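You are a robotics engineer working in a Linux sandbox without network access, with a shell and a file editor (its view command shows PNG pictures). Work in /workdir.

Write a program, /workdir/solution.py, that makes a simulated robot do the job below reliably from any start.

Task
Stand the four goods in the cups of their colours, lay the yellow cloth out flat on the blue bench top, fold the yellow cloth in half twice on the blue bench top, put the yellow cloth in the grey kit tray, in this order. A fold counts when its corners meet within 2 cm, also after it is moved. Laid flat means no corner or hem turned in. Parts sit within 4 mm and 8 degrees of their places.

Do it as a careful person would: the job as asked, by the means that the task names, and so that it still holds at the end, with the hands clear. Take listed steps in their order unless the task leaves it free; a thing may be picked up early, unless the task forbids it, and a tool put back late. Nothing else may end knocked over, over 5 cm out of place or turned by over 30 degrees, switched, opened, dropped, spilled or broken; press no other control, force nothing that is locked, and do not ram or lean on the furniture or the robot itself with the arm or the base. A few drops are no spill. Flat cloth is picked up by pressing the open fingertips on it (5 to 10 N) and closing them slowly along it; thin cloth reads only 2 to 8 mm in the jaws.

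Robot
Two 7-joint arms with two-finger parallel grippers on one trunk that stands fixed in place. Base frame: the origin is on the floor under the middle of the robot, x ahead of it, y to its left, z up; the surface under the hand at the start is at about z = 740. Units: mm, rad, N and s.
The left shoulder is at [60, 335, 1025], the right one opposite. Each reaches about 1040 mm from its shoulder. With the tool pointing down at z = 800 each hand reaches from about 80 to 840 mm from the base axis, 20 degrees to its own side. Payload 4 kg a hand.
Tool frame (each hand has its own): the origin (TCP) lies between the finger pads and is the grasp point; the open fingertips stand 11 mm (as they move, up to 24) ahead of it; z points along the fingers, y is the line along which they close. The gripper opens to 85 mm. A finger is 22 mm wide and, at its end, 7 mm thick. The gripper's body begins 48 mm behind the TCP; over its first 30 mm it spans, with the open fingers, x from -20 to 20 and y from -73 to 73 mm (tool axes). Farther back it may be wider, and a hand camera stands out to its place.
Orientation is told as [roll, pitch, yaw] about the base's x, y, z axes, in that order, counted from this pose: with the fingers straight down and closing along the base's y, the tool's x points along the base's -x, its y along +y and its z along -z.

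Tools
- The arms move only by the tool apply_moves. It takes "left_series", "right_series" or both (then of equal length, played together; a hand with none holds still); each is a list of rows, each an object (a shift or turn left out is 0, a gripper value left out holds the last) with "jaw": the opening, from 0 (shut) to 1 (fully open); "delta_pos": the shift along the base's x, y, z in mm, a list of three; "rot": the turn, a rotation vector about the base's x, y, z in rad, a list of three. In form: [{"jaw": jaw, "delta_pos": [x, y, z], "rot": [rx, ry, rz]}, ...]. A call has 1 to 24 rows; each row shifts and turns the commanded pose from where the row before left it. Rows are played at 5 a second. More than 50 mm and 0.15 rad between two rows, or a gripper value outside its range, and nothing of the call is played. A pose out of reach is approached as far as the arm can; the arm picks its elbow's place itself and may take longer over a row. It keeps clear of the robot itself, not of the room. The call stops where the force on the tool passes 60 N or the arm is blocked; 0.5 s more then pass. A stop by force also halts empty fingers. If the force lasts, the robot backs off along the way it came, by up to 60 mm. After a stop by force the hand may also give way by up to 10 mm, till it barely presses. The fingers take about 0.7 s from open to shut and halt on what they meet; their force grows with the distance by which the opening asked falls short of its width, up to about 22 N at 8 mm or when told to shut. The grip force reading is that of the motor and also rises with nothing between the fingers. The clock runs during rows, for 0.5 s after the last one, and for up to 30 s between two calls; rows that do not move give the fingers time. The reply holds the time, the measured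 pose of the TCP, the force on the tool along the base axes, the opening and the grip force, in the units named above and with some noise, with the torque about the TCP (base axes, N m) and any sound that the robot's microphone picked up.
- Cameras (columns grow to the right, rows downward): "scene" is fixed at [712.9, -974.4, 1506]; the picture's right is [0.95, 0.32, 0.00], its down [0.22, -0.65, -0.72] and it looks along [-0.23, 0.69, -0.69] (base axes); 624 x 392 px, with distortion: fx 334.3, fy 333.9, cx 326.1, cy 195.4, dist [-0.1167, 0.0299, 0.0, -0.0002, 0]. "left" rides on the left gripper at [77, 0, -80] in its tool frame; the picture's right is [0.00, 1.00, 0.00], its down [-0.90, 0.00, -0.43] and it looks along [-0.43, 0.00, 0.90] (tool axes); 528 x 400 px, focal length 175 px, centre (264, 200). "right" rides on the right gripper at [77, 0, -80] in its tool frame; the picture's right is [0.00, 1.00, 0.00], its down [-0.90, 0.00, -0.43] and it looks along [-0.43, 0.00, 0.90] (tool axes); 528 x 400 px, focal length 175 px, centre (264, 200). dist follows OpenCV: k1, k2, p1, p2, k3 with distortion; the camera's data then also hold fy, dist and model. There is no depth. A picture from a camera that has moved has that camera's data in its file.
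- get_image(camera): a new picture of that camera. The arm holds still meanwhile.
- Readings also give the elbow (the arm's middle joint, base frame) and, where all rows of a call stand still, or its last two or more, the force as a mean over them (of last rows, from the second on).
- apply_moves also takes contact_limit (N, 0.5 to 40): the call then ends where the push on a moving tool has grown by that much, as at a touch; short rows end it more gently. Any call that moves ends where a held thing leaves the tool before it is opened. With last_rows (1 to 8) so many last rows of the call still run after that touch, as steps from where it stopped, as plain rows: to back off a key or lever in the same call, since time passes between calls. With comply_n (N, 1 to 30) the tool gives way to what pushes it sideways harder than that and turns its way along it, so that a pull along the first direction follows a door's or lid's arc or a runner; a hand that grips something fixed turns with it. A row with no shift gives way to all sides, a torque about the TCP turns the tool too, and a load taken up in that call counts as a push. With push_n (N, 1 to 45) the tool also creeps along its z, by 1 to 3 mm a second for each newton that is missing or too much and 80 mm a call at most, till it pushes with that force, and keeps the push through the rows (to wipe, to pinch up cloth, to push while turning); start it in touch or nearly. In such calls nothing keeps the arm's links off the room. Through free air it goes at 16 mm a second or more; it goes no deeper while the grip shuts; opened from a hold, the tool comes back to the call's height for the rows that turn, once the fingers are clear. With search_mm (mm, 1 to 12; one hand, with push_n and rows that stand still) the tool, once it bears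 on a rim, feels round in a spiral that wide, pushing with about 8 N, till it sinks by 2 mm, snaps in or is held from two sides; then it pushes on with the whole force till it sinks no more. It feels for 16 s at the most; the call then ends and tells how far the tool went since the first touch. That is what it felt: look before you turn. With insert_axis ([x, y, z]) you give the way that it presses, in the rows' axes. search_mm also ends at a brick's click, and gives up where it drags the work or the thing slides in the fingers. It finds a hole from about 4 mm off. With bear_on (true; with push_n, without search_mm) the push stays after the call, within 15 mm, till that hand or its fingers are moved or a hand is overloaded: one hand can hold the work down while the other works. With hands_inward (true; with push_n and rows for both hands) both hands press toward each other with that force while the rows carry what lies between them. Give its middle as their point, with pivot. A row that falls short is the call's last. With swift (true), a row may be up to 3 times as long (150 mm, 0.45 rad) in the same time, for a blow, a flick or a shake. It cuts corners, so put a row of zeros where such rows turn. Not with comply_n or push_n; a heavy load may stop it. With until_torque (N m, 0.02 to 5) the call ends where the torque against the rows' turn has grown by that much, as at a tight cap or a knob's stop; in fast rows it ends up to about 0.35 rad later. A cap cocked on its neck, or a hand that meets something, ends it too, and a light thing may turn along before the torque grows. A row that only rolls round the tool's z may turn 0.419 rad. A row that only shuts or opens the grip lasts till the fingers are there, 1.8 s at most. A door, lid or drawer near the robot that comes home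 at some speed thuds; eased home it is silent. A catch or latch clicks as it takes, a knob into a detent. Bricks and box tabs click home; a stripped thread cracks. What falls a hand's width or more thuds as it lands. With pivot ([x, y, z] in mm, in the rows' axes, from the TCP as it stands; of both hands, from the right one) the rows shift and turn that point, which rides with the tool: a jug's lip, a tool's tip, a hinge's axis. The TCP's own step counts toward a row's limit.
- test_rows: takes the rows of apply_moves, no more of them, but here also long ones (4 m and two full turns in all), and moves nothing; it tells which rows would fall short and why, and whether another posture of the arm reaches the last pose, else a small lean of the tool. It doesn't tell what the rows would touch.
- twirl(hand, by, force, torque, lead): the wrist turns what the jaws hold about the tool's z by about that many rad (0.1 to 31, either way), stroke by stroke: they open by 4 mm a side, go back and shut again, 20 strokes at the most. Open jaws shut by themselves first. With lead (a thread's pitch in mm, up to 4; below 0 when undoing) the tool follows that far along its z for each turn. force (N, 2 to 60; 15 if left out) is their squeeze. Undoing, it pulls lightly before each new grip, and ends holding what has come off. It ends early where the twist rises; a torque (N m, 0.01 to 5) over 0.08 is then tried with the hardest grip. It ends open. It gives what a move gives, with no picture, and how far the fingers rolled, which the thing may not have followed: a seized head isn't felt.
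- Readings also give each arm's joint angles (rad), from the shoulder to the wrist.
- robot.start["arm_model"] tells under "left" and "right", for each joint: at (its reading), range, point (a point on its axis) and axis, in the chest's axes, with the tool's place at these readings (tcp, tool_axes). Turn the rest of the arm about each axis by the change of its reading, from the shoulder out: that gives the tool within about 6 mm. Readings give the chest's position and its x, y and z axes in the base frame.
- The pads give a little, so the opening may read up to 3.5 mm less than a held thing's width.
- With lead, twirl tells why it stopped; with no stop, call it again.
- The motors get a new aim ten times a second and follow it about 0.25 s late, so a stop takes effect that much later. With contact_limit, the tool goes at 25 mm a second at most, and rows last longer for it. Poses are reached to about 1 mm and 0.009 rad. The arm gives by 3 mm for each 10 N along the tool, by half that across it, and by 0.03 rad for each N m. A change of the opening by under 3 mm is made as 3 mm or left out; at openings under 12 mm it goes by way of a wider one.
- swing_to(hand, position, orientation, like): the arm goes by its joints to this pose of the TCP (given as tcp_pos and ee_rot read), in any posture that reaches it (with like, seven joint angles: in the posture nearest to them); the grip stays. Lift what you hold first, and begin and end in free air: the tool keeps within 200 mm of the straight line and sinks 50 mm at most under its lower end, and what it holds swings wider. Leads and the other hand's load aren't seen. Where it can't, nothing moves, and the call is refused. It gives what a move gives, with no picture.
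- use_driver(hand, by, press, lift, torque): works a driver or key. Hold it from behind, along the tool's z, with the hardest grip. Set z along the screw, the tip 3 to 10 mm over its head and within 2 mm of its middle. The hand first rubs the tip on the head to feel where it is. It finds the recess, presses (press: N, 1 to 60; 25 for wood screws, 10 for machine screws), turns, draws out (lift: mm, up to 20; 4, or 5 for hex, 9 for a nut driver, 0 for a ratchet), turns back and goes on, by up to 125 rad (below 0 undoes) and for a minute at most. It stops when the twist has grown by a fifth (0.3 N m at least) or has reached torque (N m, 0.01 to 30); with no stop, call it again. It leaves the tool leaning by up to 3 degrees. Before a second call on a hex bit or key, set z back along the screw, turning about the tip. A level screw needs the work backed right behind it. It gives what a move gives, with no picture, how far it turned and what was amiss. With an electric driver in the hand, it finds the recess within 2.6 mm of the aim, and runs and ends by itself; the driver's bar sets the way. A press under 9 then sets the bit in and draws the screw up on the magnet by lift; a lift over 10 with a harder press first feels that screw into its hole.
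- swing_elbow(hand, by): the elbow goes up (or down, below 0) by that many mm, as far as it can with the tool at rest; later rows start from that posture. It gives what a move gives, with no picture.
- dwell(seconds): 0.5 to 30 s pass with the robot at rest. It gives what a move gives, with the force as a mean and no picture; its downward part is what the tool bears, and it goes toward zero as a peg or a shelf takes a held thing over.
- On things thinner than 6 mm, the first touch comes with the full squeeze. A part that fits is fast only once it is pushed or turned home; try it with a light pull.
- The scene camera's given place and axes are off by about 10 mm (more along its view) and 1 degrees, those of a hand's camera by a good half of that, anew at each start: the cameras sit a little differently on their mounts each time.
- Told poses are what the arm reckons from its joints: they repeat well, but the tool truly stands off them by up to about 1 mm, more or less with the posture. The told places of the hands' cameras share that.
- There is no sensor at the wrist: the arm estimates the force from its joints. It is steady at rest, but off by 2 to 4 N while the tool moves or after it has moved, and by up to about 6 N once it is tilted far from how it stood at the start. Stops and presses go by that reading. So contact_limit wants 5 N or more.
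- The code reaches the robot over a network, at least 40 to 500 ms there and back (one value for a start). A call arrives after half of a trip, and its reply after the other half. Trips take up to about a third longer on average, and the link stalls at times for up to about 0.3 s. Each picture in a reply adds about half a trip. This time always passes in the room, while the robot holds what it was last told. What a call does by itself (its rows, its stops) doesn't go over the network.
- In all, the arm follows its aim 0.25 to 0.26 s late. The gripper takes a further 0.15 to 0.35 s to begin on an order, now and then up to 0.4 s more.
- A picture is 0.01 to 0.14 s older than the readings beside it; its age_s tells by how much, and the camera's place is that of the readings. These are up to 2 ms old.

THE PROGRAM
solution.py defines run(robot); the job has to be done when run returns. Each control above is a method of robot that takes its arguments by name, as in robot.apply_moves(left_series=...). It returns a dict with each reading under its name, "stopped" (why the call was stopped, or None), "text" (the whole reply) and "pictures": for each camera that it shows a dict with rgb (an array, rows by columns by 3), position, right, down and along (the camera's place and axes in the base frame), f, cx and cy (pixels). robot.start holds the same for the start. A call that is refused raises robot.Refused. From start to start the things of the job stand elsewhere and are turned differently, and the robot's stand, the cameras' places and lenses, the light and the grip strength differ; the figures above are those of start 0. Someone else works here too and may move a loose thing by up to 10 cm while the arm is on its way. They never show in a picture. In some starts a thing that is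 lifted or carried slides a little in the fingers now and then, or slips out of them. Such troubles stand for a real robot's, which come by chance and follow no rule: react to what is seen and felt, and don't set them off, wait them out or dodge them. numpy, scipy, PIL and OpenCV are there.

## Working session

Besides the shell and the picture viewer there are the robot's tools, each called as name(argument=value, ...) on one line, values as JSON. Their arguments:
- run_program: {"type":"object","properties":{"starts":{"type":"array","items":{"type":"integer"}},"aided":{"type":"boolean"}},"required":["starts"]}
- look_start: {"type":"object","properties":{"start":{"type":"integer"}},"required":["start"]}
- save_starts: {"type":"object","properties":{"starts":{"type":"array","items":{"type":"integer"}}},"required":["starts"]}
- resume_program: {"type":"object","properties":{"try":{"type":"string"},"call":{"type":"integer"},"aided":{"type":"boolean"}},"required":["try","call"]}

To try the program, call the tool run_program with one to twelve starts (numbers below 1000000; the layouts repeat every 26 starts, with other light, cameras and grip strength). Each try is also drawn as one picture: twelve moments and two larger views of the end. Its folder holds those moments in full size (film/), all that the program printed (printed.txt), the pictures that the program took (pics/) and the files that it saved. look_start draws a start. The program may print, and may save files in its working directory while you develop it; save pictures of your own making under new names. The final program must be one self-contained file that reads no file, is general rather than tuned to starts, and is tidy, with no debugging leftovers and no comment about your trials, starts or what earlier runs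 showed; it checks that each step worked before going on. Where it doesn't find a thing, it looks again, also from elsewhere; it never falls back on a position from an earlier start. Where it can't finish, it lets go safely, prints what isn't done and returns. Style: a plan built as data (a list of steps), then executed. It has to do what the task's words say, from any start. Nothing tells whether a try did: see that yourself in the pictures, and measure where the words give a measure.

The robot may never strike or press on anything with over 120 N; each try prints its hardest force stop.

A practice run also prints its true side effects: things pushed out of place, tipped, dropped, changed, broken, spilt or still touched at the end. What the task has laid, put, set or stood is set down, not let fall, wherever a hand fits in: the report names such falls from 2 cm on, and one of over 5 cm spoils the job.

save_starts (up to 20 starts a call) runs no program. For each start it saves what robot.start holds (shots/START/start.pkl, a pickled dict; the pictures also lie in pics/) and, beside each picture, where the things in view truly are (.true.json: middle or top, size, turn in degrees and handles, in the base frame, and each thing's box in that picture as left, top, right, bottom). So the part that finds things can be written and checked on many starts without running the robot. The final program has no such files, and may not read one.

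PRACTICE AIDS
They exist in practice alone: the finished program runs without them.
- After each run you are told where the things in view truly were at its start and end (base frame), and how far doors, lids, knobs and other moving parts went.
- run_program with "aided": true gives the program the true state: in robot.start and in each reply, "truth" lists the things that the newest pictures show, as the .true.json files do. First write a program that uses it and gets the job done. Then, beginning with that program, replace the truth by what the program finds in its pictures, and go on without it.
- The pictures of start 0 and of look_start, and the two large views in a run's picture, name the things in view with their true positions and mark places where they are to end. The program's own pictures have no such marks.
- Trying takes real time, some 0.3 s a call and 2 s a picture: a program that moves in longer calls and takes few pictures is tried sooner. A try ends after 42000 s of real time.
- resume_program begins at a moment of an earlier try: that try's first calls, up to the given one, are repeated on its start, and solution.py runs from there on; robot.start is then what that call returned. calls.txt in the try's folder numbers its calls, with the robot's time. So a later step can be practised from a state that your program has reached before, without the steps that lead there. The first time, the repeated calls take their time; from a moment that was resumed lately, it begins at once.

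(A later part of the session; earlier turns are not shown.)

```bash
cd /workdir && cat src/73_smooth.py src/74_spread.py src/76_fold.py src/90_plan.py
```

```text
# ---------------------------------------------------------------- smoothing the cloth with the fingertips

def stroke_poses(hand, way, yaw):
    """Poses of one orientation with the shut fingertips just above the places along a way."""
    rot = max((reaching(hand, at(xy, BENCH_Z), yaw) for xy in way), key=slant).rot
    return [Pose(at(xy, BENCH_Z + 5) - rot[:, 2] * fingertip(0.0), rot, 0.0) for xy in way]


def plan_stroke(job, ways):
    """Share two ways out to the hands and turn each hand as suits it best. Returns the comfort and the poses."""
    options = []
    for order in itertools.permutations(ways):
        choices = {}
        for hand, way in zip(HANDS, order):
            turns = []
            for twist in np.arange(8) * np.pi / 4:
                poses = stroke_poses(hand, way, heading(way[-1] - way[0]) + twist)
                comfort = min(30.0, 3 * clearance(job, poses), *(ease(hand, pose.pos, pose.rot) for pose in poses))
                turns.append((comfort - 6 * abs(np.cos(twist)) - 25 * slant(poses[0]) - 100 * (comfort < 0), poses))
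            choices[hand] = sorted(turns, key=lambda option: -option[0])[:3]
        for (first, left), (second, right) in itertools.product(*choices.values()):
            gap = min(arm_gap({"left": a, "right": b}) for a, b in zip(left, right))
            options.append((first + second + min(gap, 20) - 100 * (gap < 0), {"left": left, "right": right}))
    return max(options, key=lambda option: option[0])


def stroke(job, ways, force):
    """Press the fingertips of both hands on the cloth and draw them along two ways. Returns whether the arms could."""
    comfort, poses = plan_stroke(job, ways)
    debug_stroke(ways, comfort, poses)
    if comfort < -50:
        return False
    approach(job, {hand: path[0] for hand, path in poses.items()})
    job.go({hand: Pose() for hand in HANDS}, push_n=force)
    shifts = {hand: job.arms.pos(hand) - path[0].pos for hand, path in poses.items()}
    job.go(*({**{hand: Pose(path[k].pos + shifts[hand]) for hand, path in poses.items()}, "step": 15}
             for k in range(1, len(ways[0]))), push_n=force)
    job.go({**{hand: Pose(job.arms.pos(hand) + 60 * UP) for hand in HANDS}, "step": 30})
    return True


def corner_spot(outline, k, depth):
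    """The place nearest to the frame's corner k that lies this deep inside the outline."""
    corner = outline.frame[k % 4]
    grid = corner + np.stack(np.meshgrid(*[np.arange(-120.0, 121, 3)] * 2), -1).reshape(-1, 2)
    for xy in grid[np.argsort(np.linalg.norm(grid - corner, axis=1))]:
        if outline.depth(xy) >= depth:
            return xy
    return outline.middle


def tow(job, outline, k, distance):
    """Draw the cloth along by the corners of side k, which straightens what trails and rolls out what is turned under there."""
    first, second = (corner_spot(outline, k + j, 15.0) for j in (0, 1))
    edge = unit(second - first)
    outward = -across(edge)
    wider = np.clip((CLOTH - 30 - norm(second - first)) / 2 + 2, 0, 12) * edge
    ways = [[xy, xy + distance / 2 * outward + side * wider, xy + distance * outward + side * wider] for xy, side in ((first, -1), (second, 1))]
    return stroke(job, ways, VAR["f"])


def wipe(job, outline, k):
    """Wipe from within outward over corner k and the opposite one."""
    corners = outline.frame[[k % 4, (k + 2) % 4]]
    return stroke(job, [[corner + share * unit(corner - corners.mean(0)) for share in (-85, 5)] for corner in corners], VAR["f"])
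# ---------------------------------------------------------------- spreading the cloth

def is_flat(outline):
    debug("flat?", outline.spread, outline.sides, outline.corner_gaps, outline.raggedness)
    return (outline.spread > 0.94 and np.abs(outline.sides - CLOTH).max() < 14 and outline.corner_gaps.max() < 14
            and outline.raggedness < 11)


def tip_grip(outline, index):
    """A grip that closes across a tip of the outline."""
    tip = outline.points[index]
    flanks = outline.points[(index + np.r_[-22:-8, 9:23]) % len(outline.points)]
    inward = unit(flanks.mean(0) - tip)
    return Grip(tip + 26 * inward, heading(inward), 48.0)


def corner_grip(outline, index, partner):
    """A grip at a corner that closes along the edge toward the partner corner, with the inner finger at rest."""
    if outline.angles(50.0)[index] < 1.2:
        return tip_grip(outline, index)
    corner, opening = outline.points[index], VAR["w"]
    edge = unit(outline.points[partner] - corner)
    inward = across(edge) * np.sign(cross(edge, outline.middle - corner))
    xy = corner + edge * (opening / 2 + VAR["flap"]) + 11 * inward
    for _ in range(20):
        inner, outer = (outline.depth(xy + side * opening / 2 * edge) for side in (1, -1))
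        if inner < 8:
            xy = xy + 1.5 * inward
        elif outer < VAR["flap"] - 1:
            xy = xy + 1.5 * edge
    return Grip(xy, heading(inward), opening, opening / 2 * edge)


def edge_pairs(outline, lay):
    """Pairs of corners, as (cost, first, second), ordered by how much they look like the ends of one of the
    cloth's own edges. What trailed in the last lay hung lowest, so it is a true corner."""
    points, angles = outline.points, outline.angles(30.0)
    ahead = points @ lay.direction - (points @ lay.direction).min() if lay else np.zeros(len(points))
    pairs = []
    for first, second in itertools.permutations(outline.corners, 2):
        chord = points[second] - points[first]
        offsets = cross(outline.between(first, second) - points[first], unit(chord))
        if 190 < norm(chord) < 345 and offsets.max() < 70:
            cost = max(CLOTH - 5 - norm(chord), 3 * (norm(chord) - CLOTH - 8), 0) / 25 + offsets.max() / 12 - offsets.min() / 25
            cost += np.maximum(np.abs(angles[[first, second]] - np.pi / 2) - 0.2, 0).sum() / 0.5
            pairs.append((cost + min(ahead[first], ahead[second]) / 15, first, second))
    return sorted(pairs)


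def spreading_lay(job, outline, hold):
    """The lay for a hold by two hands: sideways on, with the cloth's body trailing."""
    sign = -np.sign(cross(along(hold.heading), outline.middle - hold.middle))
    return plan_lay(job, np.pi / 2, hold.span, max(hold.span, CLOTH), [400, 370, 340], [sign])


def next_hold(job, outline, last):
    """Choose how to lift the cloth next, given the last hold and its lay. Returns the hold, its lay and the
    length that will hang down."""
    hold, lay = last
    points, choices = outline.points, []
    ends = np.argsort(points @ lay.direction)[[0, -1]] if lay else None
    pairs = edge_pairs(outline, lay)[:3]
    debug("pairs", [(round(cost, 1), points[a].round(), points[b].round()) for cost, a, b in pairs])
    for cost, first, second in pairs:
        if cost < (9.0 if hold and len(hold.grips) == 2 else 1.5):
            choices.append([corner_grip(outline, first, second), corner_grip(outline, second, first)])
    if hold and len(hold.grips) == 1 and norm(points[ends[0]] - points[ends[1]]) > 270:
        choices.append([tip_grip(outline, end) for end in ends])
    for grips in choices:
        hold, new, comfort = best_hold(job, grips, lambda hold: spreading_lay(job, outline, hold))
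        debug("comfort", comfort)
        if comfort > 0:
            return hold, new, 305 * min(1.0, 290 / hold.span)
    tip = ends[0] if lay else np.argmax(np.linalg.norm(points - outline.middle, axis=1) - 12 * outline.angles(24.0))
    hold, new, _ = best_hold(job, [tip_grip(outline, tip)], lambda _: plan_lay(job, 0.0, 0.0, 220, [490, 450, 410], [1]))
    return hold, new, 420.0


def release_corners(job, hold, lay):
    shifts = {hand: SIDE[hand] * norm(grip.draw) * along(lay.heading) for hand, grip in hold.grips.items()}
    open_hands(job, shifts, 56.0)


def spread_cloth(job):
    """Lift and lay the cloth, each time by better corners, until it lies flat."""
    last = None, None
    for _ in range(16):
        outline = see_cloth(job, job.cloth_place)
        job.cloth_place = outline.middle
        debug_tell(job, "seen", outline)
        if is_flat(outline):
            job.cloth = outline
            return
        hold, lay, length = next_hold(job, outline, last)
        debug_hold(hold, lay)
        try:
            if pinch(job, hold):
                hang_and_lay(job, hold, lay, length, VAR["h"])
                release_corners(job, hold, lay)
                last, job.cloth_place = (hold, lay), lay.end - length / 2 * lay.direction
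        except Trouble as trouble:
            note(f"The cloth needs another try: {trouble}.")
            free_hands(job)
            last = None, None
    raise Trouble("the cloth does not lie flat")
# ---------------------------------------------------------------- folding the cloth and stowing it

def side_middle(outline, k):
    """Where the outline crosses the line between the middles of its frame's side k and the opposite one,
    and the inward direction there."""
    middles = (outline.frame + np.roll(outline.frame, -1, 0)) / 2
    inward = unit(middles[(k + 2) % 4] - middles[k])
    offsets = outline.points - middles[k]
    close = (np.abs(cross(offsets, inward)) < 30) & (offsets @ inward < 60)
    return middles[k] + inward * (np.median(offsets[close] @ inward) if close.any() else 0.0), inward


def fold(job, k, inset, opening, splay, lay_for):
    """Lift the cloth by the middles of side k and the opposite one, so that it hangs in two equal halves,
    and lay it down like that."""
    grips = [Grip(point + inset * inward, heading(inward), opening)
             for point, inward in (side_middle(job.cloth, side % 4) for side in (k, k + 2))]
    hold, lay, comfort = best_hold(job, grips, lay_for, splay)
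    debug("comfort", comfort)
    debug_hold(hold, lay)
    if comfort < 0:
        raise Trouble("the cloth lies out of reach")
    if not pinch(job, hold):
        raise Trouble("the fingers missed the cloth")
    hang_and_lay(job, hold, lay, (CLOTH - opening) / 2, 9.0)
    open_hands(job, {hand: 28 * lay.direction for hand in HANDS}, 50.0)
    job.go({hand: Pose(job.arms.pos(hand) + at(SIDE[hand] * 50 * along(lay.heading), 50.0)) for hand in HANDS})
    job.cloth, job.crease = see_cloth(job, lay.end - 55 * lay.direction), lay.direction
    job.cloth_place = job.cloth.middle
    debug_tell(job, "folded", job.cloth)


def has_size(outline, length, width):
    sides = np.sort(outline.sides)
    debug("size?", outline.spread, outline.sides, outline.corner_gaps, outline.raggedness)
    return np.abs(sides - [width, width, length, length]).max() < 40


def fold_once(job):
    def handy(ends, direction):
        return sum(np.maximum(np.linalg.norm(ends - 55 * direction - SHOULDER[hand][:2], axis=1) - 690, 0) for hand in HANDS)

    frame = job.cloth.frame
    k = int(abs(frame[1, 1] - frame[0, 1]) > abs(frame[2, 1] - frame[1, 1]))
    # Turned in the air by most of a quarter turn, the cloth lies right for both hands at the next fold.
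    fold(job, k, 12.0, 44.0, 0.0, lambda hold: plan_lay(job, 0.35, hold.span, CLOTH, [270, 240], wish=handy))
    if not has_size(job.cloth, CLOTH, CLOTH / 2):
        raise Trouble("the first fold is uneven")


def fold_again(job):
    def by_the_tray(ends, _):
        return 0.4 * np.linalg.norm(ends - job.tray.point(CLOTH_BAY, 0) - [50, 320], axis=1)

    fold(job, int(np.argmax(job.cloth.sides[:2])), 17.0, 82.0, 0.15,
         lambda hold: plan_lay(job, np.pi / 2, hold.span, CLOTH / 2, [250, 220], [1], by_the_tray))
    if not has_size(job.cloth, CLOTH / 2, CLOTH / 2):
        raise Trouble("the second fold is uneven")


def tow_path(start, inward, behind, bay, entry):
    """Places, heights and headings for a hand that tows cloth, of which the length behind trails, in a curve
    to the tray and over its wall."""
    controls = np.array([start, start - 110 * inward, bay - 260 * entry, bay - 130 * entry])
    shares = np.linspace(0, 1, 13)[1:, None]
    curve = np.hstack([(1 - shares) ** 3, 3 * (1 - shares) ** 2 * shares, 3 * (1 - shares) * shares ** 2, shares ** 3]) @ controls
    last = (behind - 36) / 2
    way = [(xy, min(norm(xy - start) * 1.5, 95.0)) for xy in curve]
    way += [(bay - 80 * entry, 90.0), (bay + (last - 30) * entry, 30.0), (bay + last * entry, 13.0)]
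    tail, angles = start + behind * inward, [heading(-inward)]
    for xy, _ in way:
        angles.append(angles[-1] + wrap(heading(xy - tail) - angles[-1]))
        tail = xy - 0.7 * behind * along(angles[-1])
    angles[-2:] = [angles[-1] + wrap(heading(entry) - angles[-1])] * 2
    return [(at(xy, BENCH_Z + z), angle) for (xy, z), angle in zip(way, angles[1:])]


def stow_cloth(job):
    """Take the folded cloth by its crease and draw it over the tray's wall into its bay."""
    job.go({"left": PARKED["left"]})
    find_tray(job)
    edge, inward = min((side_middle(job.cloth, k) for k in range(4)), key=lambda side: side[1] @ job.crease)
    start, bay = edge + 36 * inward, job.tray.point(CLOTH_BAY, 0)
    behind = 2 * (job.cloth.middle - edge) @ inward - 36
    options = []
    for side, twist in itertools.product((-np.pi / 2, 0, np.pi / 2), (np.pi / 2, -np.pi / 2)):
        entry = along(job.tray.yaw + side)
        hold = Hold({CARRIER: Grip(edge + 8 * inward, heading(-inward) + twist, 56.0, 28 * inward)})
        path = tow_path(start, inward, behind, bay, entry)
        poses = [reaching(CARRIER, tip, angle + twist) for tip, angle in path]
        comfort = min(roll_room(CARRIER, [hold.open_poses(5)[CARRIER]] + poses), hand_gap(poses[-1], job.obstacles()) - 3, 10)
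        detour = np.linalg.norm(np.diff([tip for tip, _ in path], axis=0), axis=1).sum()
        options.append((comfort - 0.1 * detour, hold, poses, entry))
    _, hold, poses, entry = max(options, key=lambda option: option[0])
    debug("comfort", [round(option[0]) for option in options], entry)
    if not pinch(job, hold, floor=3.0):
        raise Trouble("the fingers missed the cloth")
    legs = [{CARRIER: pose, "step": 25} for pose in poses]
    job.go(*legs[:4]); debug_look(job, hold, "towing")
    job.go(*legs[4:]); debug_look(job, hold, "towed")
    open_hands(job, {CARRIER: 20 * entry}, 40.0)
    job.cloth, whole = trace_cloth(job.look_from(CARRIER, viewpoint(CARRIER, bay, 930.0, facing(CARRIER, bay, 0.5))), TRAY_FLOOR_Z + 5)
    debug_tell(job, "stowed", job.cloth)
# ---------------------------------------------------------------- the plan

PLAN = [
    ("find the bench and the tray", get_bearings),
    ("stand the four goods in their cups", stand_goods),
    ("lay the cloth out flat", spread_cloth),
    ("fold the cloth in half", fold_once),
    ("fold the cloth in half again", fold_again),
    ("put the cloth in the tray", stow_cloth),
]


def run(robot):
    job = Job(robot)
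    for index, (title, step) in enumerate(PLAN):
        try:
            step(job)
        except Trouble as trouble:
            note(f"Stopped: {trouble}.")
            note("Not done: " + "; ".join(title for title, _ in PLAN[index:]))
            return
        note(f"Done: {title}.")
```

```bash
cd /workdir && cat src/30_views.py src/40_scene.py src/50_job.py
```

```text
# ---------------------------------------------------------------- pictures

BENCH_COLOUR = np.array([88.0, 116.0, 142.0])
# Hue (degrees), half width of the hue band, least saturation.
HUES = {"red": (1, 12, 0.42), "orange": (24, 10, 0.45), "yellow": (52, 16, 0.3), "teal": (180, 15, 0.5),
        "blue": (210, 12, 0.24), "purple": (263, 24, 0.38)}


def sample(image, pixels):
    """Bilinear values of a picture or mask at (column, row) positions."""
    where = [pixels[..., 1], pixels[..., 0]]
    if image.ndim == 3:
        return np.stack([sample(image[..., k], pixels) for k in range(image.shape[2])], -1)
    return map_coordinates(image, where, order=1, mode="nearest", output=np.float32)


def disc(radius):
    return cv2.getStructuringElement(cv2.MORPH_ELLIPSE, (2 * radius + 1, 2 * radius + 1))


class Camera:
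    """A hand's camera: its told mount, its colour balance and the correction found by calibration
    (shift and turn in its own axes, and the relative error of the focal length)."""

    def __init__(self, picture, tcp):
        self.mount = np.array([picture[k] for k in ("right", "down", "along")]) @ (picture["position"] - tcp)
        self.fix = np.zeros(7)
        self.gain = np.ones(3, np.float32)

    def balance(self, picture):
        """Scale the colours so that the bench top gets its usual blue."""
        hsv = cv2.cvtColor(picture["rgb"].astype(np.float32) / 255, cv2.COLOR_RGB2HSV)
        bluish = (np.abs(hsv[..., 0] - 210) < 18) & (hsv[..., 1] > 0.17) & (hsv[..., 2] > 0.25)
        if bluish.sum() > 2000:
            bluish &= hsv[..., 1] > 0.75 * np.percentile(hsv[..., 1][bluish], 90)
            self.gain = (BENCH_COLOUR / np.median(picture["rgb"][bluish], 0)).astype(np.float32)


class View:
    """One picture of a hand's camera with the pose it was taken from."""

    def __init__(self, hand, camera, picture, tcp):
        self.hand, self.camera, self.tcp = hand, camera, np.array(tcp, float)
        self.told_axes = np.array([picture[k] for k in ("right", "down", "along")], float)
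        self.told_focal, self.centre = picture["f"], np.array([picture["cx"], picture["cy"]], float)
        rgb = picture["rgb"]
        if np.any(picture.get("dist", 0)):
            lens = np.array([[picture["f"], 0, picture["cx"]], [0, picture["fy"], picture["cy"]], [0, 0, 1]])
            square = lens.copy()
            square[1, 1] = picture["f"]
            rgb = cv2.undistort(rgb, lens, np.asarray(picture["dist"], float), None, square)
        self.rgb = rgb.astype(np.float32) * camera.gain / 255
        self.size = np.array(rgb.shape[1::-1])
        self._masks = {}

    def frame(self, fix=None):
        fix = self.camera.fix if fix is None else fix
        return (self.tcp + (self.camera.mount + fix[:3]) @ self.told_axes,
                turn(-fix[3:6]) @ self.told_axes, self.told_focal * (1 + fix[6]))

    @property
    def eye(self):
        return self.frame()[0]

    def project(self, points, fix=None):
        eye, axes, focal = self.frame(fix)
        local = (points - eye) @ axes.T
        return local[..., :2] / np.maximum(local[..., 2:], 1.0) * focal + self.centre

    def on_level(self, pixels, z, fix=None):
        """Where the rays through pixels meet the level z."""
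        eye, axes, focal = self.frame(fix)
        rays = at((np.asarray(pixels, float) - self.centre) / focal, 1.0) @ axes
        return eye[:2] + rays[..., :2] * ((z - eye[2]) / np.minimum(rays[..., 2], -0.02))[..., None]

    def inside(self, pixels, border=2):
        return np.all((pixels >= border) & (pixels <= self.size - 1 - border), -1)

    @cached_property
    def hsv(self):
        return cv2.cvtColor(cv2.GaussianBlur(self.rgb, (0, 0), 0.7), cv2.COLOR_RGB2HSV)

    def mask(self, colour):
        if colour not in self._masks:
            hue, width, least = HUES[colour]
            h, s, v = cv2.split(self.hsv)
            self._masks[colour] = ((np.abs((h - hue + 180) % 360 - 180) < width) & (s > least)
                                   & (v > (0.2 if colour == "blue" else 0.12))).astype(np.uint8)
        return self._masks[colour]

    @cached_property
    def backdrop(self):
        """Mask of greys that are neither as dark as the fingers nor as light as a label."""
        _, s, v = cv2.split(self.hsv)
        return ((s < 0.3) & (v > 0.14) & (v < 0.5)).astype(np.uint8)

    def fill(self, points, grow=0):
        """Mask of the convex hull of points in space."""
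        image = np.zeros(self.size[::-1], np.uint8)
        pixels = np.clip(self.project(points.reshape(-1, 3)), -4000, 4000)
        cv2.fillConvexPoly(image, cv2.convexHull(np.round(pixels * 8).astype(np.int32)), 1, shift=3)
        return cv2.dilate(image, disc(grow)) if grow else image

    def outline(self, mask):
        """Points on the border of a mask, moved to where the colour is half way between both sides,
        and their outward normals."""
        contours = cv2.findContours(mask, cv2.RETR_EXTERNAL, cv2.CHAIN_APPROX_NONE)[0]
        points = np.concatenate([c[:, 0] for c in contours if len(c) > 8] + [np.zeros((0, 2))]).astype(float)
        points = points[self.inside(points, 5)]
        soft = cv2.GaussianBlur(mask.astype(np.float32), (0, 0), 1.5)
        normals = -np.stack([sample(cv2.Sobel(soft, cv2.CV_32F, *k), points) for k in ((1, 0), (0, 1))], 1)
        normals /= np.linalg.norm(normals, axis=1, keepdims=True) + 1e-6
        steps = np.linspace(-2.5, 3.5, 13)
        colours = sample(self.rgb, points[:, None] + steps[:, None] * normals[:, None])
        colours -= colours.mean(2, keepdims=True)
        contrast = colours[:, :2].mean(1) - colours[:, -2:].mean(1)
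        share = np.einsum("nsk,nk->ns", colours - colours[:, -2:].mean(1, keepdims=True), contrast)
        share = np.clip(share / ((contrast ** 2).sum(1, keepdims=True) + 1e-6), 0, 1)
        return points + normals * (steps[0] - 0.25 + 0.5 * share.sum(1))[:, None], normals


def circle(count):
    angles = np.arange(count) * 2 * np.pi / count
    return np.stack([np.cos(angles), np.sin(angles)], 1)
# ---------------------------------------------------------------- bench, tray and calibration

TRAY_HALF = np.array([143.0, 108.0])     # along and across the tray
TRAY_FLOOR_Z, TRAY_RIM_Z, CUP_RIM_Z = BENCH_Z + 4, BENCH_Z + 30, BENCH_Z + 24
CUP_ROW, CLOTH_BAY = 106.0, -36.0        # along the tray, from its middle
# Place across the tray and radius of the middle of the rim.
CUPS = {"purple": (-81.1, 16.7), "red": (-24.1, 23.7), "orange": (28.9, 14.7), "teal": (78.9, 19.75)}


class Tray(namedtuple("Tray", "x y yaw")):
    def point(self, ahead, left):
        return np.array([self.x, self.y]) + ahead * along(self.yaw) + left * across(along(self.yaw))

    def local(self, points):
        return (np.asarray(points)[..., :2] - [self.x, self.y]) @ np.array([along(self.yaw), across(along(self.yaw))]).T

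    def distance(self, points):
        """Level distance to the tray's outer wall, below 0 inside it."""
        over = np.abs(self.local(points)) - TRAY_HALF
        return np.linalg.norm(np.maximum(over, 0), axis=-1) + np.minimum(over.max(-1), 0)

    def cup(self, colour):
        return self.point(CUP_ROW, CUPS[colour][0])


class Bench(namedtuple("Bench", "near far right left")):
    def margins(self, points):
        """Distances to the four edges, above 0 on the bench."""
        x, y = np.asarray(points)[..., 0], np.asarray(points)[..., 1]
        return np.stack([x - self.near, self.far - x, y - self.right, self.left - y], -1)


def spot_cups(view):
    """Search a whole picture for the row of cups. Returns the rough tray and the pixel of each cup seen."""
    cell, half = 2.0, 230
    origin = view.eye[:2] - cell * half
    grid = origin + cell * np.stack(np.meshgrid(*[np.arange(2 * half)] * 2), -1)
    pixels = view.project(at(grid, CUP_RIM_Z)).astype(np.float32)
    peaks = {}
    for colour, (_, radius) in CUPS.items():
        top = cv2.remap(view.mask(colour) * view.hsv[..., 2] ** 2, pixels, None, cv2.INTER_LINEAR)
        distance = cell * np.hypot(*np.mgrid[-15:16, -15:16])
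        rim, hole = np.exp(-0.5 * ((distance - radius) / 2.0) ** 2), distance < 0.6 * radius
        match = cv2.filter2D(top, -1, (rim / rim.sum() - 0.7 * hole / hole.sum()).astype(np.float32))
        rows, columns = np.nonzero((match == cv2.dilate(match, disc(6))) & (match > 0.015))
        order = np.argsort(-match[rows, columns])[:5]
        peaks[colour] = [(grid[r, c], match[r, c]) for r, c in zip(rows[order], columns[order])]
    best, best_score = None, 0.0
    for first, second in itertools.combinations(CUPS, 2):
        for (a, _), (b, _) in itertools.product(peaks[first], peaks[second]):
            step = (b - a) / (CUPS[second][0] - CUPS[first][0])
            if abs(norm(step) - 1) > 0.13:
                continue
            seen = {colour: (place, match) for colour in CUPS for place, match in peaks[colour]
                    if norm(a + step * (CUPS[colour][0] - CUPS[first][0]) - place) < 7}
            score = sum(np.sqrt(match) for _, match in seen.values())
            if len(seen) >= 3 and score > best_score:
                ahead = -across(unit(step))
                middle = a - step * CUPS[first][0] - CUP_ROW * ahead
                best_score = score
                best = Tray(*middle, heading(ahead)), {c: view.project(at(p, CUP_RIM_Z)) for c, (p, _) in seen.items()}
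    return best


def rim_points(view, tray, reach, hidden=0):
    """Pixels on the bright rims of the cups within reach of where they are expected, as (colour, pixels)."""
    steps = np.linspace(-reach, reach, 41)
    found = []
    for colour, (_, radius) in CUPS.items():
        pixels = view.project(at(tray.cup(colour) + circle(48)[:, None] * (radius + steps)[:, None], CUP_RIM_Z))
        bright = sample(view.rgb.max(2), pixels)
        coloured = sample(view.mask(colour) & (hidden == 0), pixels) > 0.5
        points = []
        for ray, values, ours in zip(pixels, bright, coloured):
            peak = np.argmax(values * ours)
            dim = np.flatnonzero(values < 0.75 * values[peak])
            if ours[peak] and values[peak] > 0.3 and view.inside(ray).all() and len(dim) and dim[0] < peak < dim[-1]:
                span = slice(dim[dim < peak][-1], dim[dim > peak][0])
                points.append(np.average(ray[span], 0, np.maximum(values[span] - 0.75 * values[peak], 0)))
        if len(points) >= 8:
            found.append((colour, np.array(points)))
    return found


def rim_errors(view, tray, rims, fix=None):
    errors = [np.linalg.norm(view.on_level(pixels, CUP_RIM_Z, fix) - tray.cup(colour), axis=1) - CUPS[colour][1]
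              for colour, pixels in rims]
    return np.concatenate(errors + [np.zeros(0)])


def refit_tray(view, tray, hidden=0):
    """The tray as a calibrated picture shows it near the given place, or None if its cups are not there.
    The mask hidden covers what stands in front of the cups."""
    fitted = tray
    for reach in (7.0, 4.5):
        rims = rim_points(view, fitted, reach, hidden)
        prior = np.array(fitted)
        fitted = Tray(*least_squares(lambda p: np.r_[rim_errors(view, Tray(*p), rims), (p - prior) * [0.1, 0.1, 20]], prior,
                                     loss="cauchy", f_scale=0.4, x_scale=[1, 1, 0.01], max_nfev=15).x)
    # A short piece of rim is too little for a new fit, but can confirm the old one.
    for candidate, tolerance, least in ((fitted, 0.9, 22), (tray, 1.6, 12)):
        good = np.abs(rim_errors(view, candidate, rims)) < tolerance
        if good.sum() >= least and good.mean() > 0.6:
            return candidate
    return None


def match_tray(view, tray):
    """Search a picture for the outline of the tray, which has been shifted from the given place."""
    cell, half = 3.0, 125
    offsets = cell * np.stack(np.meshgrid(*[np.arange(-half, half + 1)] * 2), -1)
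    pixels = view.project(at(offsets + tray[:2], TRAY_RIM_Z - 4)).astype(np.float32)
    blue, grey = (cv2.remap(mask.astype(np.float32), pixels, None, cv2.INTER_LINEAR)
                  for mask in (view.mask("blue"), view.backdrop))
    best = (0.0, tray)
    for yaw in tray.yaw + np.arange(-0.8, 0.81, 0.025):
        distance = Tray(0.0, 0.0, yaw).distance(offsets[55:-55, 55:-55])
        outside, inside = (distance > 0) & (distance < 18), (distance < 0) & (distance > -18)
        band = (outside / outside.sum() - inside / inside.sum()).astype(np.float32)
        score = cv2.filter2D(blue - 0.5 * grey, -1, band, borderType=cv2.BORDER_CONSTANT)[75:-75, 75:-75]
        peak = np.unravel_index(score.argmax(), score.shape)
        best = max(best, (score.max(), Tray(*(tray[:2] + offsets[75:-75, 75:-75][peak]), yaw)))
    return best[1] if best[0] > 0.35 else None


def bench_edge_points(view):
    """Pixels on the outer edges of the blue top."""
    blue = cv2.morphologyEx(view.mask("blue"), cv2.MORPH_OPEN, disc(2))
    count, labels, stats, _ = cv2.connectedComponentsWithStats(blue)
    large = np.flatnonzero(stats[1:, cv2.CC_STAT_AREA] > 1500) + 1
    if not len(large):
        return np.zeros((0, 2))
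    blue = np.isin(labels, large).astype(np.uint8)
    hull = np.zeros_like(blue)
    cv2.fillConvexPoly(hull, cv2.convexHull(cv2.findNonZero(blue)), 1)
    points, normals = view.outline(blue)
    beyond = points + 4 * normals
    keep = (sample(hull, beyond) < 0.1) & (sample(view.hsv[..., 2], beyond) > 0.27)
    keep &= sample(view.hsv[..., 1], beyond) < 0.4
    return points[keep][::3]


def rough_bench(views):
    points = np.concatenate([view.on_level(bench_edge_points(view), BENCH_Z) for view in views])
    if len(points) < 30:
        raise Trouble("the bench top was not found")
    low, high = np.percentile(points, [2, 98], axis=0)
    return Bench(low[0], high[0], low[1], high[1])


def calibrate(views, cameras):
    """Fit both cameras' corrections, the bench and the tray to pictures from several poses."""
    bench = rough_bench(views)
    edges = [bench_edge_points(view) for view in views]
    spotted = [spot_cups(view) if view.hand == "right" else None for view in views]
    if not any(spotted):
        raise Trouble("the cups were not found")
    tray = [found[0] for found in spotted if found][-1]
    # Pictures from before a shift of the tray say nothing about its present place.
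    spotted = [found if found and norm(found[0].cup("red") - tray.cup("red")) < 30 else None for found in spotted]
    spread = np.array([8, 8, 15, 0.015, 0.015, 0.015, 0.004])
    params = np.r_[cameras["left"].fix, cameras["right"].fix, bench, tray]

    def errors(p, rims):
        fixes, tray = {"left": p[:7], "right": p[7:14]}, Tray(*p[18:])
        parts = [p[:7] / spread, p[7:14] / spread]
        for view, edge, side, found, rim in zip(views, edges, sides, spotted, rims):
            fix = fixes[view.hand]
            points = view.on_level(edge, BENCH_Z, fix)
            pixel = np.linalg.norm(at(points, BENCH_Z) - view.tcp, axis=1) / 130 + 0.6
            parts.append(0.5 * Bench(*p[14:18]).margins(points)[np.arange(len(edge)), side] / pixel)
            if rim is not None:
                parts.append(rim_errors(view, tray, rim, fix))
            elif found:
                parts += [view.on_level(pixel, CUP_RIM_Z, fix) - tray.cup(c) for c, pixel in found[1].items()]
        return np.concatenate(parts)

    for scale, reach in ((6.0, None), (1.5, None), (0.5, 6.0), (0.3, 4.5)):
        sides = [np.abs(bench.margins(view.on_level(edge, BENCH_Z))).argmin(1) for view, edge in zip(views, edges)]
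        rims = [rim_points(view, tray, reach) if reach and found else None for view, found in zip(views, spotted)]
        fit = least_squares(errors, params, args=(rims,), loss="cauchy", f_scale=scale, max_nfev=12,
                            x_scale=np.r_[spread, spread, [5] * 6, 0.02])
        params = fit.x
        cameras["left"].fix, cameras["right"].fix = params[:7], params[7:14]
        bench, tray = Bench(*params[14:18]), Tray(*params[18:])
    return bench, tray, float(np.mean(np.abs(fit.fun) < 1.0))
# ---------------------------------------------------------------- what the robot knows, and looking around

def hand_boxes(opening):
    """The hand as boxes in tool axes: their middles and half sizes."""
    tip, half = fingertip(opening), opening / 2
    spans = [((-20, 20), (-max(half + 31, 58), max(half + 31, 58)), (-78, -48)),    # body
             ((-42, 42), (-62, 62), (-105, -78)),
             ((-62, 46), (-46, 46), (-330, -105)),                                # wrist
             ((35, 108), (-16, 16), (-112, -62)),                                 # camera
             ((35, 95), (-48, 48), (-180, -120))]
    for s in (-1, 1):
        spans += [((-11, 11), sorted((s * half, s * (half + 9))), (tip - 22, tip)),
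                  ((-13, 13), sorted((s * half, s * (half + 17))), (tip - 42, tip - 22)),
                  ((-20, 20), sorted((s * half, s * (half + 31))), (-48, tip - 42))]
    spans = np.array(spans, float)
    return spans.mean(2), (spans[..., 1] - spans[..., 0]) / 2


def hand_corners(pose):
    middles, halves = hand_boxes(pose.jaw)
    signs = np.array(list(itertools.product((-1, 1), repeat=3)))
    return pose.pos + (middles[:, None] + halves[:, None] * signs).reshape(-1, 3) @ pose.rot.T


def hand_gap(pose, points, boxes=slice(None)):
    """The least distance from the hand to any of the points."""
    if not len(points):
        return 99.0
    middles, halves = hand_boxes(pose.jaw)
    over = np.abs(((points - pose.pos) @ pose.rot)[:, None] - middles[boxes]) - halves[boxes]
    return float((np.linalg.norm(np.maximum(over, 0), axis=2) + np.minimum(over.max(2), 0)).min())


TRAVEL_Z = BENCH_Z + 135  # fingertips at this height pass over every good


def above(pose, z=TRAVEL_Z):
    """The pose raised until the lowest part of the hand is at z."""
    return pose._replace(pos=pose.pos + UP * (z - hand_corners(pose)[:, 2].min()))


class Job:
    """The robot together with all that it has found out."""

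    def __init__(self, robot):
        self.robot, self.arms = robot, Arms(robot)
        self.cameras, self.views = {}, []
        for hand in HANDS:
            picture = robot.start["pictures"][hand]
            self.cameras[hand] = Camera(picture, self.arms.pos(hand))
            self.cameras[hand].balance(picture)
            self.views.append(View(hand, self.cameras[hand], picture, self.arms.pos(hand)))
        self.bench = self.tray = None
        self.goods, self.seated, self.lost = {}, set(), set()
        self.heap = np.zeros((0, 3))
        self.cloth = self.crease = None      # the cloth's outline, and the side of it that is its last fold
        self.cloth_place = np.array([500.0, 200.0])

    def look(self, hand):
        picture = self.robot.get_image(camera=hand)["pictures"][hand]
        self.views = self.views[-15:] + [View(hand, self.cameras[hand], picture, self.arms.pos(hand))]
        return self.views[-1]

    def pose(self, hand):
        return Pose(self.arms.pos(hand), self.arms.rot(hand), self.arms.opening(hand))

    def go(self, *legs, **options):
        """Move, and treat any stop as trouble."""
        stopped = self.arms.move(*legs, **options)
        if stopped:
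            raise Trouble(stopped)

    def rise(self, hand):
        """A leg straight up to where the hand passes over all goods, if it is not there yet."""
        here = self.pose(hand)
        return {hand: Pose(at(here.pos, max(here.pos[2], above(here).pos[2])))}

    def travel(self, hand, goal):
        """Legs that take the empty hand over everything to a pose above the goods."""
        start = self.rise(hand)[hand].pos
        path = self.arms.trace([{hand: Pose(start)}, {hand: goal}])[hand]
        lowest = min(hand_corners(pose._replace(jaw=goal.jaw))[:, 2].min() for pose in path if pose.pos[2] > start[2] - 1 or pose.jaw is not None)
        extra = UP * max(0.0, TRAVEL_Z - 5 - lowest)
        return [{hand: Pose(start + extra)}, {hand: goal._replace(pos=goal.pos + extra)}, {hand: goal}]

    def look_from(self, hand, pose):
        self.go(*self.travel(hand, pose), {})
        return self.look(hand)

    def wall_gap(self, pose):
        """The least distance from the hand to the walls behind and left of the bench."""
        return float(self.bench.margins(hand_corners(pose))[:, [1, 3]].min())

    def obstacles(self, without=None):
        """Points on the tray and on the goods."""
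        ahead, left = (np.linspace(-half, half, int(half / 4)) for half in TRAY_HALF)
        rim = [self.tray.point(u, v) for u in ahead for v in left[[0, -1]]]
        rim += [self.tray.point(u, v) for u in (ahead[0], CUP_ROW - 35, ahead[-1]) for v in left]
        cups = [self.tray.cup(colour) + (radius + 2) * circle(16) for colour, (_, radius) in CUPS.items()]
        goods = [placing.cloud() for colour, placing in self.goods.items() if colour != without]
        return np.concatenate([at(rim, TRAY_RIM_Z), at(np.concatenate(cups), CUP_RIM_Z)] + goods)

    def resting(self, hand):
        """A pose high up at the hand's own side, out of the other hand's way."""
        y = min(self.bench.left - 190, 340.0) if hand == "left" else -400.0
        return Pose(np.array([400.0, y, 1080.0]), tool(SIDE[hand] * 1.2), JAW_MAX)


def viewpoint(hand, xy, z, yaw, pitch=0.0):
    """A pose from which the hand's camera has xy well in view, drawn in until the arm reaches it."""
    rot = tool(yaw, pitch)
    pos = at(xy, z) + at(along(yaw), 0.0) * (77 - (z + 80 - BENCH_Z) * np.tan(0.36 - pitch))
    for _ in range(60):
        if ease(hand, pos, rot) > 0:
            break
        outward = unit(at(pos - SHOULDER[hand], 0.0))
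        pos = pos + 10 * outward * (1 if norm((pos - SHOULDER[hand])[:2]) < 450 else -1)
    return Pose(pos, rot, JAW_MAX)


def facing(hand, xy, twist):
    """The yaw that points away from the hand's shoulder toward xy, twisted the way that its wrist turns."""
    return heading(xy - SHOULDER[hand][:2]) + SIDE[hand] * twist


def bench_tour(job, height=1020.0):
    """Pictures from above that together cover the bench."""
    bench = job.bench
    for hand, y in (("right", bench.right + 250), ("right", bench.right + 500), ("left", bench.left - 280)):
        for x in (bench.near + 180, bench.far - 150):
            xy = np.array([x, y])
            other = HANDS[hand == "left"]
            job.go({hand: Pose(at(job.arms.pos(hand), max(job.arms.pos(hand)[2], TRAVEL_Z + 40)))},
                   {hand: viewpoint(hand, xy, height, facing(hand, xy, 0.5)), other: job.resting(other)}, {})
            yield job.look(hand)


def trace_heap(views, bench):
    """Points that are yellow in every picture that shows them."""
    grid = np.stack(np.meshgrid(np.arange(bench.near, bench.far, 12.0), np.arange(bench.right, bench.left, 12.0),
                                BENCH_Z + np.array([8.0, 30, 50, 70])), -1).reshape(-1, 3)
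    yellow, bare = np.zeros(len(grid)), np.zeros(len(grid))
    for view in views:
        pixels = view.project(grid)
        yellow += view.inside(pixels) * sample(view.mask("yellow"), pixels)
        bare += view.inside(pixels) * sample(view.mask("blue"), pixels)
    return grid[(yellow > 1.5) & (bare < 0.5)]


def get_bearings(job):
    """Look at the cups and the bench's edges from several poses, and calibrate both cameras on them."""
    job.bench = rough_bench(job.views)
    found = next(filter(None, map(spot_cups, itertools.chain(job.views[-1:], bench_tour(job)))), None)
    if not found:
        raise Trouble("the tray's cups were not found")
    job.tray = found[0]
    for _ in range(3):
        cups = job.tray.point(CUP_ROW, 0)
        end = np.array([(job.bench.near + job.bench.far) / 2 - 60, job.bench.left - 230])
        views = []
        for z, twist, pitch in ((1000, 0.25, 0.0), (880, 0.25, 0.25), (880, 1.6, 0.1), (880, 3.1, 0.1)):
            left = Pose(at([np.clip(end[0], 420, 600), min(end[1], 330)], z + 15), tool(twist + 0.4 * (twist < 3), 0.0), JAW_MAX)
            job.go({"right": viewpoint("right", cups, z, facing("right", cups, twist), pitch), "left": left}, {})
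            views += [job.look(hand) for hand in HANDS]
        job.bench, job.tray, agreement = calibrate(views, job.cameras)
        if agreement > 0.85:
            job.heap = trace_heap(views, job.bench)
            if len(job.heap):
                job.cloth_place = job.heap[:, :2].mean(0)
            return
    raise Trouble("the cameras could not be calibrated")
```

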